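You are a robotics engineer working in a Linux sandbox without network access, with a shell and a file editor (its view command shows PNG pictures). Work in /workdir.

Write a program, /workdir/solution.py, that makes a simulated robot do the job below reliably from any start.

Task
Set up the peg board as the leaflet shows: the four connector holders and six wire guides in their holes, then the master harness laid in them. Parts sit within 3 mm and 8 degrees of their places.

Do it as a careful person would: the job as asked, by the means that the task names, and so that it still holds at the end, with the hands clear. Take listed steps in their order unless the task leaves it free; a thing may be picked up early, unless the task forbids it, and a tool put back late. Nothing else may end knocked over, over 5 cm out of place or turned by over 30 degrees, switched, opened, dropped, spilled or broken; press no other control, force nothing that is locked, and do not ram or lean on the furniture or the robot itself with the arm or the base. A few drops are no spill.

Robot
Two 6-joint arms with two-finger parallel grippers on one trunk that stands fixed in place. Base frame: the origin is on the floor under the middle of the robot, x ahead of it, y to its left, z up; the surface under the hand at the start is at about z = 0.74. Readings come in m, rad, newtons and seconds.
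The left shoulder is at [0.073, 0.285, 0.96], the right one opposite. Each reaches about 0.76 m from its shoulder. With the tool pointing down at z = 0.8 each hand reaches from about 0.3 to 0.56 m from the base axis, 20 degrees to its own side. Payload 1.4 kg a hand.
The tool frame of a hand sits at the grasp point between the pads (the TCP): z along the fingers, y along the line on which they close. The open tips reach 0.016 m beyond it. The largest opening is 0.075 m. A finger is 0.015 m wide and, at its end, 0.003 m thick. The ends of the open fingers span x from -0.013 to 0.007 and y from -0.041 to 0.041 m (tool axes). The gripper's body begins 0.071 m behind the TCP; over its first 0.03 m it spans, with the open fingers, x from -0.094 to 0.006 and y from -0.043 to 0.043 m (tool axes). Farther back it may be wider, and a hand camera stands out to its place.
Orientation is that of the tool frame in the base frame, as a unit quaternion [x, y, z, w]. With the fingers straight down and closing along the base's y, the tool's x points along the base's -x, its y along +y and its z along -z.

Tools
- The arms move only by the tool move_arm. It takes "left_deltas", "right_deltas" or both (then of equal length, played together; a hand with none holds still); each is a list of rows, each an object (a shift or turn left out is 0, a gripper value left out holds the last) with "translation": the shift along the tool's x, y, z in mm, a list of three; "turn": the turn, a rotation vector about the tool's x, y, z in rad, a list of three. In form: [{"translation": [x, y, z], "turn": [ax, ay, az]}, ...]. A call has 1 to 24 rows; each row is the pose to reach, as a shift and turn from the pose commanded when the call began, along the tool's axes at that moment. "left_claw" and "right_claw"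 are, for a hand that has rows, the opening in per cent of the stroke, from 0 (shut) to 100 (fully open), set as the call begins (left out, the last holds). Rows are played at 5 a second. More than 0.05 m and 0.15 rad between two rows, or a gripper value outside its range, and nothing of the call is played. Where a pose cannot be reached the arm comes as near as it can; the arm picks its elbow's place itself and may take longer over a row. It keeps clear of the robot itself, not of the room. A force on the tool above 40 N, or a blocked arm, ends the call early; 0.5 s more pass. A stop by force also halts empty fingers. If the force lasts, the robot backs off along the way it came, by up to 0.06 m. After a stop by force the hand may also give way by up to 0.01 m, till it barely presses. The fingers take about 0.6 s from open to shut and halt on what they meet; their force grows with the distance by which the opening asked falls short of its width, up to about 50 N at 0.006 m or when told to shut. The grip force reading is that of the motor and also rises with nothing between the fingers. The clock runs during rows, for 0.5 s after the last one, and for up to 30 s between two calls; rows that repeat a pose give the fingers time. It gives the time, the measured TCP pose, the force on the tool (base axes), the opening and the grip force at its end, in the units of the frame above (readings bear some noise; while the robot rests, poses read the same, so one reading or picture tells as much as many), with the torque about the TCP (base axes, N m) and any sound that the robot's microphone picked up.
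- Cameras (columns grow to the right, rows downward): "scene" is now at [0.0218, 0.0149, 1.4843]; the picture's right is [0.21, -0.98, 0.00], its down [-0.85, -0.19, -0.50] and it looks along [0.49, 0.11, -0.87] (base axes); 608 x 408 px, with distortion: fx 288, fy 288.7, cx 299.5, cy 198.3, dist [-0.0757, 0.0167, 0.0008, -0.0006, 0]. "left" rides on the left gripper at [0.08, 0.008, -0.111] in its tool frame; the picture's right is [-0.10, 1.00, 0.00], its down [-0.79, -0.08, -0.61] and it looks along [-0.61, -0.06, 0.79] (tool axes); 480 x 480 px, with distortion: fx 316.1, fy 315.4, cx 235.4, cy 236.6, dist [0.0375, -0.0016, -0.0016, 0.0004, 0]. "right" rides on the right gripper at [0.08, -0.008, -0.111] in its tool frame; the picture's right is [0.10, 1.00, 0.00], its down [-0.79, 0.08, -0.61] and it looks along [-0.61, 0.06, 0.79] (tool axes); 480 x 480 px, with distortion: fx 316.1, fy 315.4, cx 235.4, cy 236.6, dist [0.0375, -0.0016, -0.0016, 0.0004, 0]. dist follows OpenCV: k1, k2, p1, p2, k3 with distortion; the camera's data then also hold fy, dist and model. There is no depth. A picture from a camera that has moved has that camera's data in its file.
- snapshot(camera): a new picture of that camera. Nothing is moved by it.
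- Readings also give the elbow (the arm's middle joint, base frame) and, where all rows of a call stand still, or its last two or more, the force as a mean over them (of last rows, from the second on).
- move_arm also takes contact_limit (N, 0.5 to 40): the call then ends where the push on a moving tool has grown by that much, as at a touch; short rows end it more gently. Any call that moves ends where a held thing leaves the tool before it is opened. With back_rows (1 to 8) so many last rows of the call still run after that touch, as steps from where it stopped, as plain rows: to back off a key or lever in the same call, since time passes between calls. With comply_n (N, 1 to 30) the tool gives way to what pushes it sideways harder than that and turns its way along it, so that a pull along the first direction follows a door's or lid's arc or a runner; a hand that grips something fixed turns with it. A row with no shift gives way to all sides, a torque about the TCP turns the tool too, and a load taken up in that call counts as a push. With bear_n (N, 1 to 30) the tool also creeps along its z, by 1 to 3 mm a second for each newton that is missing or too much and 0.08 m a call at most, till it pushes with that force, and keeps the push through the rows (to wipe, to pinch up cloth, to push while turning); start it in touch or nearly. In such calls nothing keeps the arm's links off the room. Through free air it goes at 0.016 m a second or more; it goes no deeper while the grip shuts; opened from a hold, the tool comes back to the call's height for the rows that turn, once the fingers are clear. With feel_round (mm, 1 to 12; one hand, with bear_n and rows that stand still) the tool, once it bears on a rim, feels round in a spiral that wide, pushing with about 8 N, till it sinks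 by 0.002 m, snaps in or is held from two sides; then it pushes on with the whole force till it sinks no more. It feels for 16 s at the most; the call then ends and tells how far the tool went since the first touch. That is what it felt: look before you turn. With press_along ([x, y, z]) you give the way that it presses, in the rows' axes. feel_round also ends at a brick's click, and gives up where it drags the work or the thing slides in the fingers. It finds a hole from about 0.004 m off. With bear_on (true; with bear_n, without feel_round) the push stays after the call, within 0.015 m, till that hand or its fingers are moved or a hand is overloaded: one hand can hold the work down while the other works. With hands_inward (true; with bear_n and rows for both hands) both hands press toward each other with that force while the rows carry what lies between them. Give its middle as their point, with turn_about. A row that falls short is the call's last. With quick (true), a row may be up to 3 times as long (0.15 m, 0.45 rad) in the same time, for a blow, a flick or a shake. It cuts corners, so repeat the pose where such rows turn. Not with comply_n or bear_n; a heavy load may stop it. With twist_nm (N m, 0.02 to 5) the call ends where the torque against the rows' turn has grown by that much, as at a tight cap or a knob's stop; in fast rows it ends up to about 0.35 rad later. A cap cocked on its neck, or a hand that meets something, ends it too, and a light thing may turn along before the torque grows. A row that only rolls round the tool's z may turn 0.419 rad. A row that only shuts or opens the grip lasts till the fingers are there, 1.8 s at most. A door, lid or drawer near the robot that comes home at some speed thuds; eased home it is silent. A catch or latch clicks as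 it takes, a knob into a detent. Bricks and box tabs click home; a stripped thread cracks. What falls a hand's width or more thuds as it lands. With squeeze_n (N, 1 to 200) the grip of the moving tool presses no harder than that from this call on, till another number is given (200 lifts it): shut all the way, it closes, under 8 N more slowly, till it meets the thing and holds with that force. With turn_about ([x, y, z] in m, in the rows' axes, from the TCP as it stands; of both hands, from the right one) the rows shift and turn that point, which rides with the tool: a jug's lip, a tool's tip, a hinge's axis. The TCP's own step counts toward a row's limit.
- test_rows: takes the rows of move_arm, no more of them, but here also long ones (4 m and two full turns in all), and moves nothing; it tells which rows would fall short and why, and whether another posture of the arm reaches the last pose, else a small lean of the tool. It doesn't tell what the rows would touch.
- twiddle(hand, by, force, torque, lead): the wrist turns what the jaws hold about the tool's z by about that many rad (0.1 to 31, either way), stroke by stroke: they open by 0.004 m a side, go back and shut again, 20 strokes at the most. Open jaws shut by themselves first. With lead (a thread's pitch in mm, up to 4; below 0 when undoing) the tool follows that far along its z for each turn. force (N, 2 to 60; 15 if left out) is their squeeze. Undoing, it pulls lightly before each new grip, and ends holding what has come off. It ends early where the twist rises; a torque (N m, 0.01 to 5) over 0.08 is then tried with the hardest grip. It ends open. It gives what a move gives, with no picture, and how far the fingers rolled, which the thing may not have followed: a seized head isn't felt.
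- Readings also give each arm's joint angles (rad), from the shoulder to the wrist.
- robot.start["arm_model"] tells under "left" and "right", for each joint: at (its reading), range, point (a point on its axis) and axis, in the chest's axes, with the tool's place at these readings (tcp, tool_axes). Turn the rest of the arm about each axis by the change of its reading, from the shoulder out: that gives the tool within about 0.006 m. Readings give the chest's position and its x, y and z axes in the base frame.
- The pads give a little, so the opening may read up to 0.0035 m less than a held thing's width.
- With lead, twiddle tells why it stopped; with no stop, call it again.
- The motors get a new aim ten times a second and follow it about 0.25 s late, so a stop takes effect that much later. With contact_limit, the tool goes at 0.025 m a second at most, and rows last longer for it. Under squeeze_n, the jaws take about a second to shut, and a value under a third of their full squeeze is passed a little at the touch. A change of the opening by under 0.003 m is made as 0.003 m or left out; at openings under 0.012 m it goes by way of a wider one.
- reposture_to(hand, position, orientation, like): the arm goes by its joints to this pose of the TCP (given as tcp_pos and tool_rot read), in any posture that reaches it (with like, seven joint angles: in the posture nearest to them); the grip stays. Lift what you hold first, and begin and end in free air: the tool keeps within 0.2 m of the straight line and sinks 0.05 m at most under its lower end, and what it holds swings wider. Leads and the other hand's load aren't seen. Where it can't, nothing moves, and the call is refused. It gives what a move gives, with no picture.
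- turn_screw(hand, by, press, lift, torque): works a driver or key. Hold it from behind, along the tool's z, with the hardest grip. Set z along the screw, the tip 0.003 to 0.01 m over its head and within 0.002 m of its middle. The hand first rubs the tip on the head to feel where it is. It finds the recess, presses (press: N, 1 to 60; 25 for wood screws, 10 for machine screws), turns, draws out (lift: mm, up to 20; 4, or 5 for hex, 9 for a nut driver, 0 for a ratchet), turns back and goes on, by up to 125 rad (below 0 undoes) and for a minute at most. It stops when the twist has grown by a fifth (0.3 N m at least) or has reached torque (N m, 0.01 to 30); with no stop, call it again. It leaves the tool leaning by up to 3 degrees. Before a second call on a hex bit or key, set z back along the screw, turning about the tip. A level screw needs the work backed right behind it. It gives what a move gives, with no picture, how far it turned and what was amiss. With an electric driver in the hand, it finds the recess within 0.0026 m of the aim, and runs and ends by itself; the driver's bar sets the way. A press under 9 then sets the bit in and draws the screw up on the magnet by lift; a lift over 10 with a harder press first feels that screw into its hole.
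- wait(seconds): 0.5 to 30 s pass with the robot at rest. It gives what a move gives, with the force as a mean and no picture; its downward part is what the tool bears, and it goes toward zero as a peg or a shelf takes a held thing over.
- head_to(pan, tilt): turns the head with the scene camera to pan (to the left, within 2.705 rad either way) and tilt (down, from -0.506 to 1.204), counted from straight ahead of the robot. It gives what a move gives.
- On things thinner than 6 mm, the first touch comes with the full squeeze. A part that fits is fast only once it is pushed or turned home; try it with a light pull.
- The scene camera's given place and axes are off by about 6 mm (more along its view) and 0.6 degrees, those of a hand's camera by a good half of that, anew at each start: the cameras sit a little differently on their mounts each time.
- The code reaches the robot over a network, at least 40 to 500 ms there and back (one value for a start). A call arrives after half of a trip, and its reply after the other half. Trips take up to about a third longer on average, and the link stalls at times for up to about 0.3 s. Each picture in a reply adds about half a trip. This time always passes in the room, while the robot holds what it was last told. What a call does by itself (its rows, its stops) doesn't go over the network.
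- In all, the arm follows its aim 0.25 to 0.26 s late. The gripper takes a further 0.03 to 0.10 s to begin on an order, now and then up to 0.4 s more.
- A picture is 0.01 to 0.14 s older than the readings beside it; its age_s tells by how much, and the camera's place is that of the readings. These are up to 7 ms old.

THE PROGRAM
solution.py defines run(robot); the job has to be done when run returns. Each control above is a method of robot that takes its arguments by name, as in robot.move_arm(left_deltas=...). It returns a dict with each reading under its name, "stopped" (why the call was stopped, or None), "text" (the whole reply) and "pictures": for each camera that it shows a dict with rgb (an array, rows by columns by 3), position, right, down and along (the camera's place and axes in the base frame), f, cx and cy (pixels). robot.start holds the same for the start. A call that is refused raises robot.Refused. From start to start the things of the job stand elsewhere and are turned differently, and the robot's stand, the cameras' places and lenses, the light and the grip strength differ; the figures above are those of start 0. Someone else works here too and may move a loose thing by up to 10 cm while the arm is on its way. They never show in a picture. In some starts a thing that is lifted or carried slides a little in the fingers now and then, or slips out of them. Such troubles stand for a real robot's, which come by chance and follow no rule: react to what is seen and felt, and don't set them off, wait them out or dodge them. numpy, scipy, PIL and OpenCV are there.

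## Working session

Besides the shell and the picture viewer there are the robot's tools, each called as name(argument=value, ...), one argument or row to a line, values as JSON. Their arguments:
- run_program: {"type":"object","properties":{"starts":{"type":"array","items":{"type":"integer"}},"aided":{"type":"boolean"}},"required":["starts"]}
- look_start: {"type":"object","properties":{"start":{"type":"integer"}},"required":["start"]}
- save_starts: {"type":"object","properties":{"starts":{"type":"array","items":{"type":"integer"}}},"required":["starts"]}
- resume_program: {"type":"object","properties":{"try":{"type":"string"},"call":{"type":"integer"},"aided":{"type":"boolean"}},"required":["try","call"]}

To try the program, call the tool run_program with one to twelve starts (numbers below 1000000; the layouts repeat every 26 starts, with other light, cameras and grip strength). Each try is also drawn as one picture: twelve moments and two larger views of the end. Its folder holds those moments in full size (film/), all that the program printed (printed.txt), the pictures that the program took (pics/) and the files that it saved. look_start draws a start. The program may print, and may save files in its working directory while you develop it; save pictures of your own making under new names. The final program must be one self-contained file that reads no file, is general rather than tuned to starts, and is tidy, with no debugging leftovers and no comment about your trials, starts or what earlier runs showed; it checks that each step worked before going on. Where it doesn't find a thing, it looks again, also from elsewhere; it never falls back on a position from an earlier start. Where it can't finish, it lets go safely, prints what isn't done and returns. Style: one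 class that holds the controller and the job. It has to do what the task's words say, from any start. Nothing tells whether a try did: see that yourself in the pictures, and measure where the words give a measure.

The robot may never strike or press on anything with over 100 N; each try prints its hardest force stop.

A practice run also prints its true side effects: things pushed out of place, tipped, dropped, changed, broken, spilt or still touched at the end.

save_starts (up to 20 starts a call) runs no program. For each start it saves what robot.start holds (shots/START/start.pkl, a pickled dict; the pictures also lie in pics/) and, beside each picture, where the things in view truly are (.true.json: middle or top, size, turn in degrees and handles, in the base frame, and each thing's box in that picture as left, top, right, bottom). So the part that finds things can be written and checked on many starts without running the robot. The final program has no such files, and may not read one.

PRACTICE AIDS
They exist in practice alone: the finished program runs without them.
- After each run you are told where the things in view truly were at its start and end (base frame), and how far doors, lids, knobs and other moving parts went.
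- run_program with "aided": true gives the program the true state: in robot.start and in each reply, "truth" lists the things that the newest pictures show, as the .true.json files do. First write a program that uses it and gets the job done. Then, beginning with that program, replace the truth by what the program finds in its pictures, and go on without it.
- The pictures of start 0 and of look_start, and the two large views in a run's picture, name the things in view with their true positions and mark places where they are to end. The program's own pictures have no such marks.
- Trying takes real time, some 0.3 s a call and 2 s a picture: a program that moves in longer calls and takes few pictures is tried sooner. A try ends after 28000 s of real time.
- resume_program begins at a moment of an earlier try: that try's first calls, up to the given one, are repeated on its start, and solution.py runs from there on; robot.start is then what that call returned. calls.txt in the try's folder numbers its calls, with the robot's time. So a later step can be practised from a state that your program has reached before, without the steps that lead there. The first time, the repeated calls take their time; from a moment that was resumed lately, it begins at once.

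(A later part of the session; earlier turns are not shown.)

View /tmp/a.png

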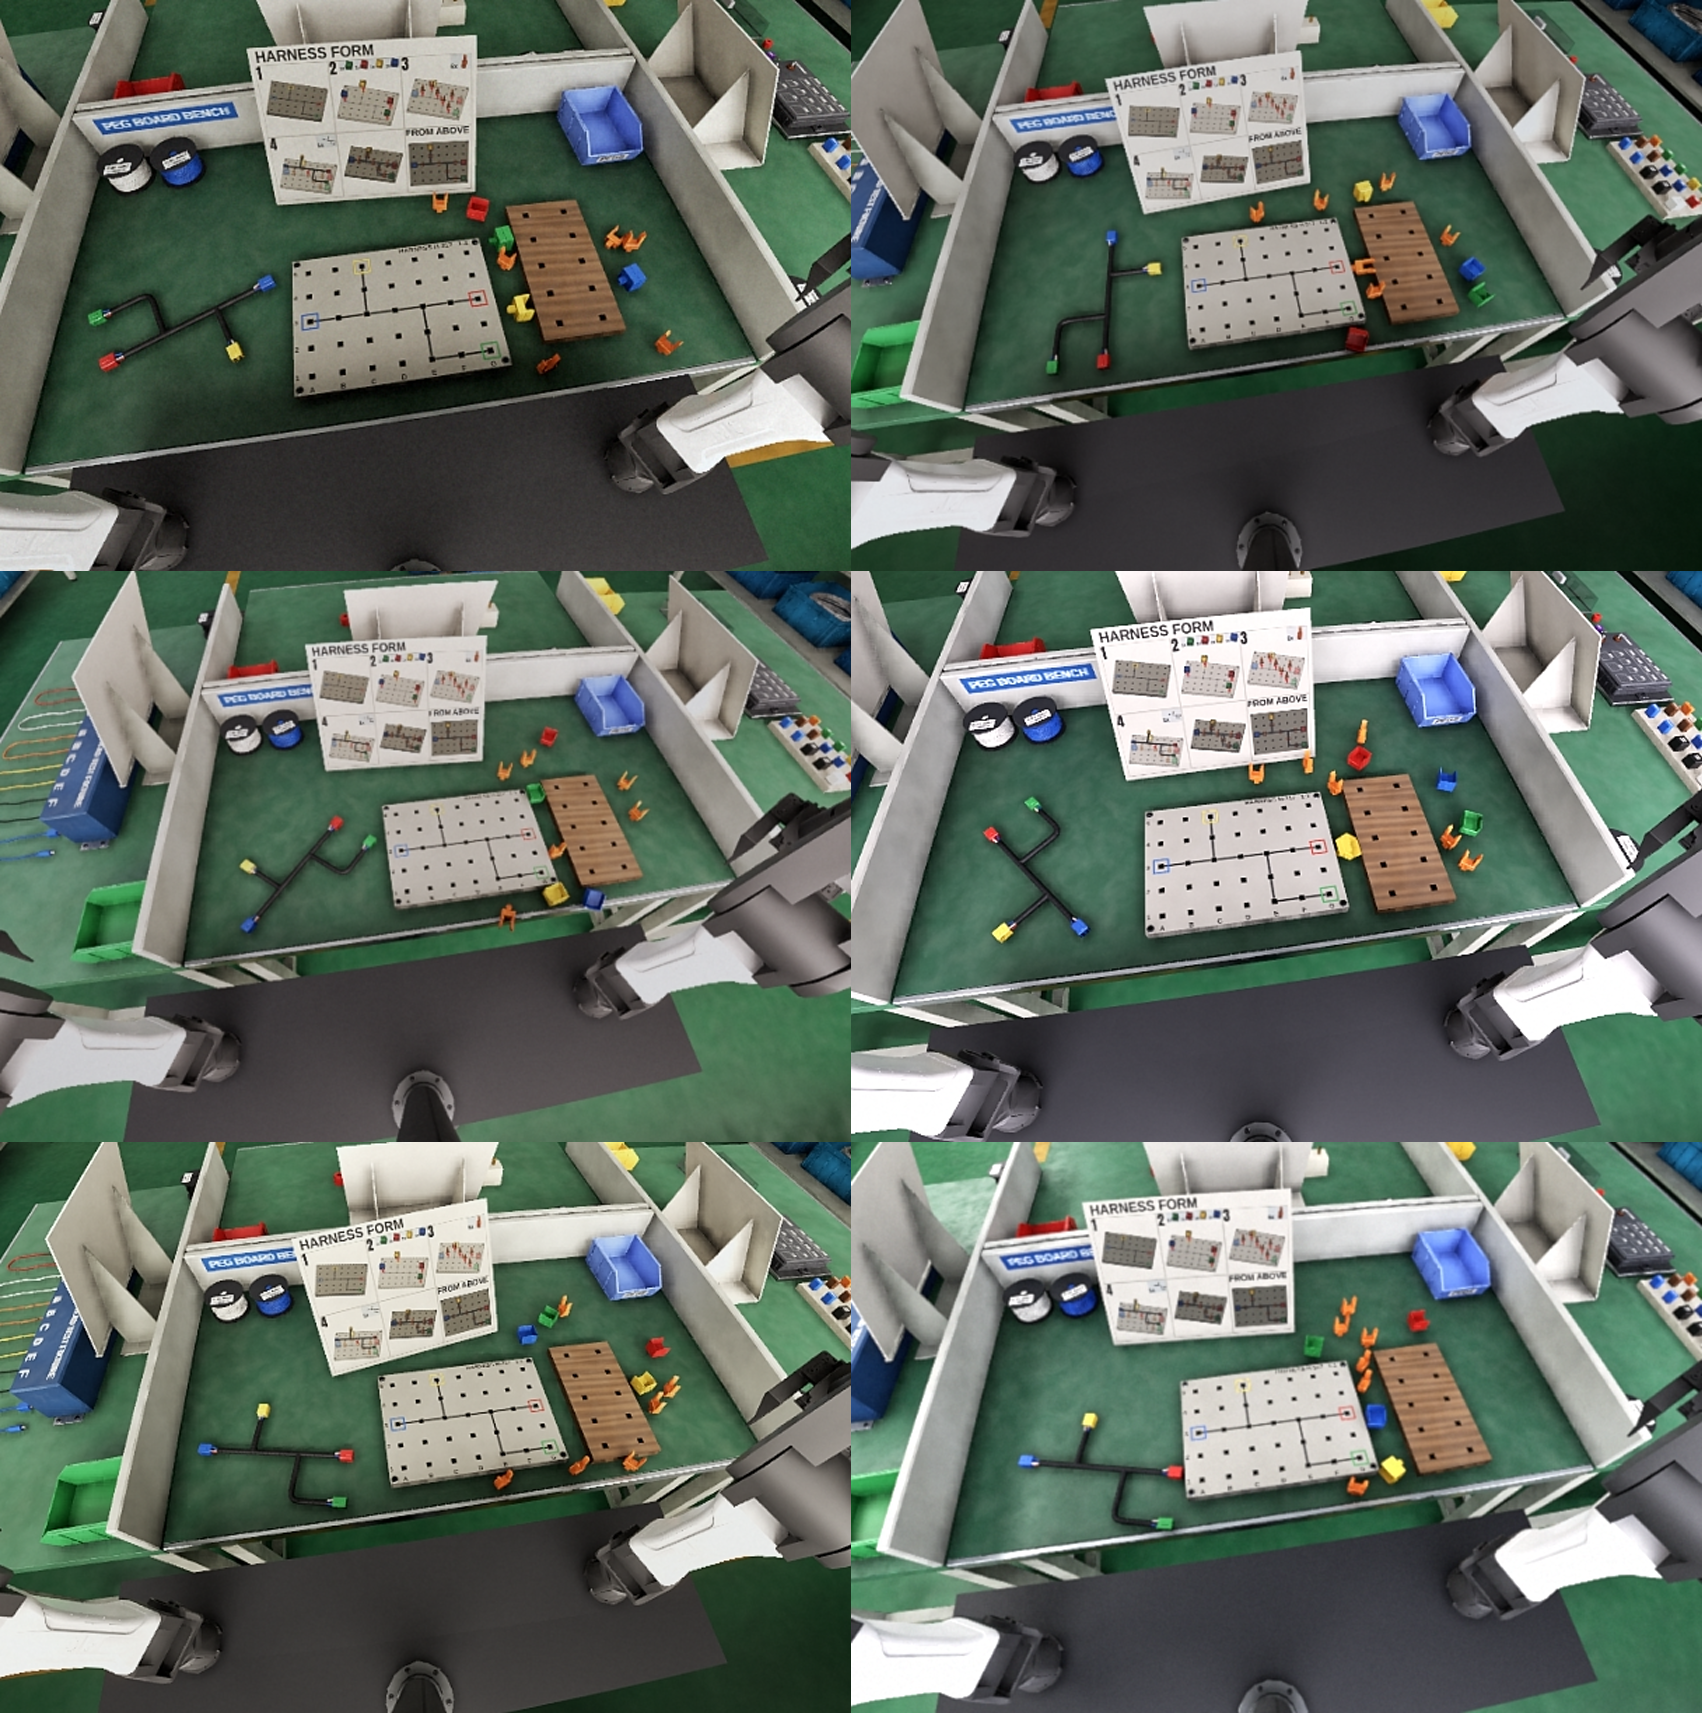

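```bash
cd /workdir/dev; cat t13.py t3.py; cat /workdir/runs/013_start5/log.txt | sed -n 12,50p | cut -c1-190
```

```text
from dv import *
runs=['008_start11','008_start13','008_start8','010_start10','010_start5','012_start9']
ims=[]
for mode in('scene','hand'):
  for run in runs:
    H=np.zeros((2,130,300)); C=np.zeros((2,130,300,3)); white={}
    for i in ([2] if mode=='scene' else range(3,min(nviews(run),70))):
        v=view(run,i)
        if v['fixed'] and v['found'].sum()>12: white[v['camera']]=np.median(sample(v['rgb'].astype(np.float32),pixels_of(v,carry(v['board'],HOLE_GRID[v['found']]+[.018,.018,0]))[None])[0],0)
        if v['camera'] not in white or (mode=='hand' and i%2): continue
        w=white[v['camera']]; rgb=cv2.GaussianBlur(v['rgb'].astype(np.float32)*(w.mean()/w).astype(np.float32),(0,0),0.6)
        hsv=cv2.cvtColor(rgb,cv2.COLOR_RGB2HSV); yy,xx=np.indices(rgb.shape[:2])
        P=carry(invert(v['board']),points_at_height(v,np.c_[xx.ravel(),yy.ravel()][::1],0.755)); m=((P[:,0]>-0.19)&(P[:,0]<0.29)&(abs(P[:,1])<0.58))
        g=np.linalg.norm(cv2.morphologyEx(rgb,cv2.MORPH_GRADIENT,np.ones((3,3))),axis=2).ravel(); m&=g<(70 if mode=='scene' else 30)
        h=((hsv[...,0].ravel()[m]+30)%360).astype(int).clip(0,299); ch=(rgb.max(2)-rgb.min(2)).ravel()[m]
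        for k,y in enumerate(((ch/(rgb.max(2).ravel()[m]+15)*130).astype(int).clip(0,129),(ch/2).astype(int).clip(0,129))):
            np.add.at(H[k],(y,h),1); np.add.at(C[k],(y,h),rgb.reshape(-1,3)[m])
    im=np.where((H>(0 if mode=='scene' else 3))[...,None],C/np.maximum(H,1)[...,None],255).clip(0,255).astype(np.uint8)[:,::-1]
    im=np.vstack(list(im)).copy()
    for x in range(0,300,30): im[::3,x]=128
    for y in(0,26,52,78,104,130,160,185,210,235): im[y,::3]=128
    ims.append(im)
montage(ims,4,scale=1.6)
from dv import *
import re,ast,sys
def orbits(run):
    out=[];off=None
    for l in open(f'/workdir/runs/{run}/log.txt'):
        if ' off ' in l: off=np.array([float(x) for x in re.findall(r'-?\d+\.\d*',l.split('off')[1])])
        if ' thing ' in l: out.append((ast.literal_eval(l.split('thing')[1].strip()),[]))
        if ' lean ' in l: break
        m=re.search(r'view (\d+) (\w+)',l)
        if m and out and (m[2]=='left')==('harness' in out[-1][0]['name']): out[-1][1].append(int(m[1]))
    return out,off
if __name__=='__main__':
  ims=[]
  for run in('008_start11','008_start13','008_start8'):
    O,off=orbits(run)
    for t,ids in O[1:]:
        print(run,t,ids)
        for i in ids[::max(1,len(ids)//5)][:5]:
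            v=view(run,i); c=pixels_of(v,np.array([t['centre']])+off)[0].astype(int)
            ims.append(cv2.getRectSubPix(v['rgb'],(130,130),tuple(map(float,c)))[::-1,::-1].copy())
  montage(ims,8,scale=1.9)
[23 49] view 8 right True holes 15 pred err mm [-0.9 -0.4 -0.2] deg 0.10
[25 54] view 9 right True holes 24 pred err mm [ 0.4  0.5 -0.6] deg 0.30
[27 59] view 10 right True holes 25 pred err mm [ 0.4  0.7 -0.1] deg 0.17
[29 62] view 11 right True holes 22 pred err mm [-0.1 -0.3 -0.6] deg 0.11
[31 67] view 12 right True holes 16 pred err mm [ 0.   0.3 -0.1] deg 0.13
[31 67] tips True
[31 67] pick {'name': 'connector holder', 'centre': [0.447, -0.584, 0.761], 'size': [0.036, 0.034, 0.042], 'yaw': 14.0, 'tilt': 0, 'foot_top_z': [0.74, 0.782]} 0.38999066527011594
[35 74] view 13 right False 
[36 77] pre err mm [-3.7  2.2 -6.3] deg [ 0.6  0.9 -0.1] dq [-0.5  6.8 13.8 -2.5  0.2  1.5] F [0.4, 0.1, 0.0] w 0.0521 0.0 False
[37 78] pre err mm [-0.8  0.2  2. ] deg [ 0.1  0.2 -0.1] dq [ 0.2 -0.8 -7.2 11.2  1.4  1.6] F [4.2, -2.3, -0.4] w 0.0521 0.0 False
[38 81] at err mm [ 1.2 -1.4  3.6] deg [-0.5 -0.7 -0.2] dq [ -1.4 -14.6  14.6 -14.3   1.2   1.9] F [-0.4, -0.1, 1.3] w 0.0521 0.2 False
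[39 81] view 14 right False 
[40 83] grip 0.0334 57.0
[41 83] view 15 right False 
[41 83] {'name': 'connector holder', 'centre': [0.448, -0.585, 0.761], 'size': [0.036, 0.034, 0.042], 'yaw': 14.0, 'tilt': 0, 'foot_top_z': [0.74, 0.782]}
[42 86] lift err mm [-0.4 -0.5 -1.8] deg [-0.  -0.1 -0.2] dq [  4.4  -6.6  15.6 -11.4  -0.9   1.4] F [-8.3, 4.8, -1.7] w 0.0334 57.0 False
[43 86] view 16 right False 
[43 86] {'name': 'connector holder', 'centre': [0.446, -0.584, 0.846], 'size': [0.036, 0.034, 0.042], 'yaw': 14.0, 'tilt': 1, 'foot_top_z': [0.825, 0.868]}
[46 93] hover err mm [2.5 0.9 2.5] deg [ 0.2 -0.5  0.2] dq [ 1.1 -0.8 -6.9 -0.  -0.5 -2.3] F [-0.1, -0.9, 0.7] w 0.0334 56.7 False
[47 93] view 17 right True holes 9 pred err mm [-0.8 -0.3 -0.2] deg 0.09
[47 93] {'name': 'connector holder', 'centre': [0.482, -0.275, 0.797], 'size': [0.036, 0.034, 0.042], 'yaw': 0.0, 'tilt': 1, 'foot_top_z': [0.776, 0.818]} inhand [ 0.0018 -0.0008 -0.0183]
[47 93] TRIAL F4
[48 96]  over err mm [-0.7 -0.2 -3.9] deg [-0.2  0.4 -0.1] dq [ 0.2  7.4  0.  -0.4  2.9  2.2] F [0.6, 0.7, -2.2] w 0.0334 57.0 False
[50 99]  over err mm [ 0.3 -0.3  2.1] deg [-0.  -0.3 -0.1] dq [-1.1 -6.2  3.2 -2.7  0.6  1.1] F [-0.7, -0.8, 1.3] w 0.0334 57.2 False
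[51 99] view 18 right True holes 8 pred err mm [0.  0.3 0.6] deg 0.11
[52 101]  al err mm [0.2 0.1 0.6] deg [-0.1 -0.1  0. ] dq [ 1.4 -1.   1.1 -0.8  1.1  0.1] F [-4.6, -0.1, 0.9] w 0.0334 57.1 False
[52 101]   miss [ 1.47 -0.3 ] h 5.6
[53 102]    step [-4.9  2. ] res [-0.3  3.7 -0.8  2.2  0.1  1. ]
[53 102]   miss [0.44 0.01] h 4.2
[54 104]  land [-0.2 -0.3 -4.2] [ 0.5 20.4 -0.1 -6.8  1.8  0. ]
[55 106]  push err mm [-0.1  0.5  3.9] deg [-0.1  0.2 -0. ] dq [ -3.8  -2.4 -11.7  18.3   0.7   1.8] F [-2.2, 0.4, 4.3] w 0.0334 57.3 False
[55 106]  depth [ -0.2   0.4 -14.1]
[56 106] view 19 right True holes 8 pred err mm [-0.3 -0.2  0.2] deg 0.11
[56 106]   {'name': 'connector holder', 'centre': [0.478, -0.275, 0.768], 'size': [0.036, 0.034, 0.042], 'yaw': 0.0, 'tilt': 1, 'foot_top_z': [0.747, 0.79]}
[57 108]  up err mm [-0.   0.2 -3.3] deg [0.1 0.3 0. ] dq [-1.1  8.9 -3.7  0.4 -2.9 -0.9] F [0.2, 0.4, -2.0] w 0.0334 57.0 False
[58 110]  up err mm [-0.4 -0.7 -5.2] deg [ 0.1  0.9 -0.2] dq [ -2.6  20.3 -13.6   8.2  -2.1   1.5] F [0.6, 0.3, -2.5] w 0.0334 56.5 False
[58 110] TRIAL E4
[59 112]  over err mm [-0.2 -2.1 -0.5] deg [ 0.1  0.1 -0.3] dq [ 0.9  1.9  2.  -0.2 -1.2 -0. ] F [-6.3, -1.6, 0.4] w 0.0334 57.2 False
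[61 115]  over err mm [1.1 0.5 0.7] deg [ 0.1 -0.2 -0.1] dq [ 0.4  0.7 -4.6 -1.2 -0.7  1.3] F [-0.1, -0.5, 2.3] w 0.0334 56.9 False
```

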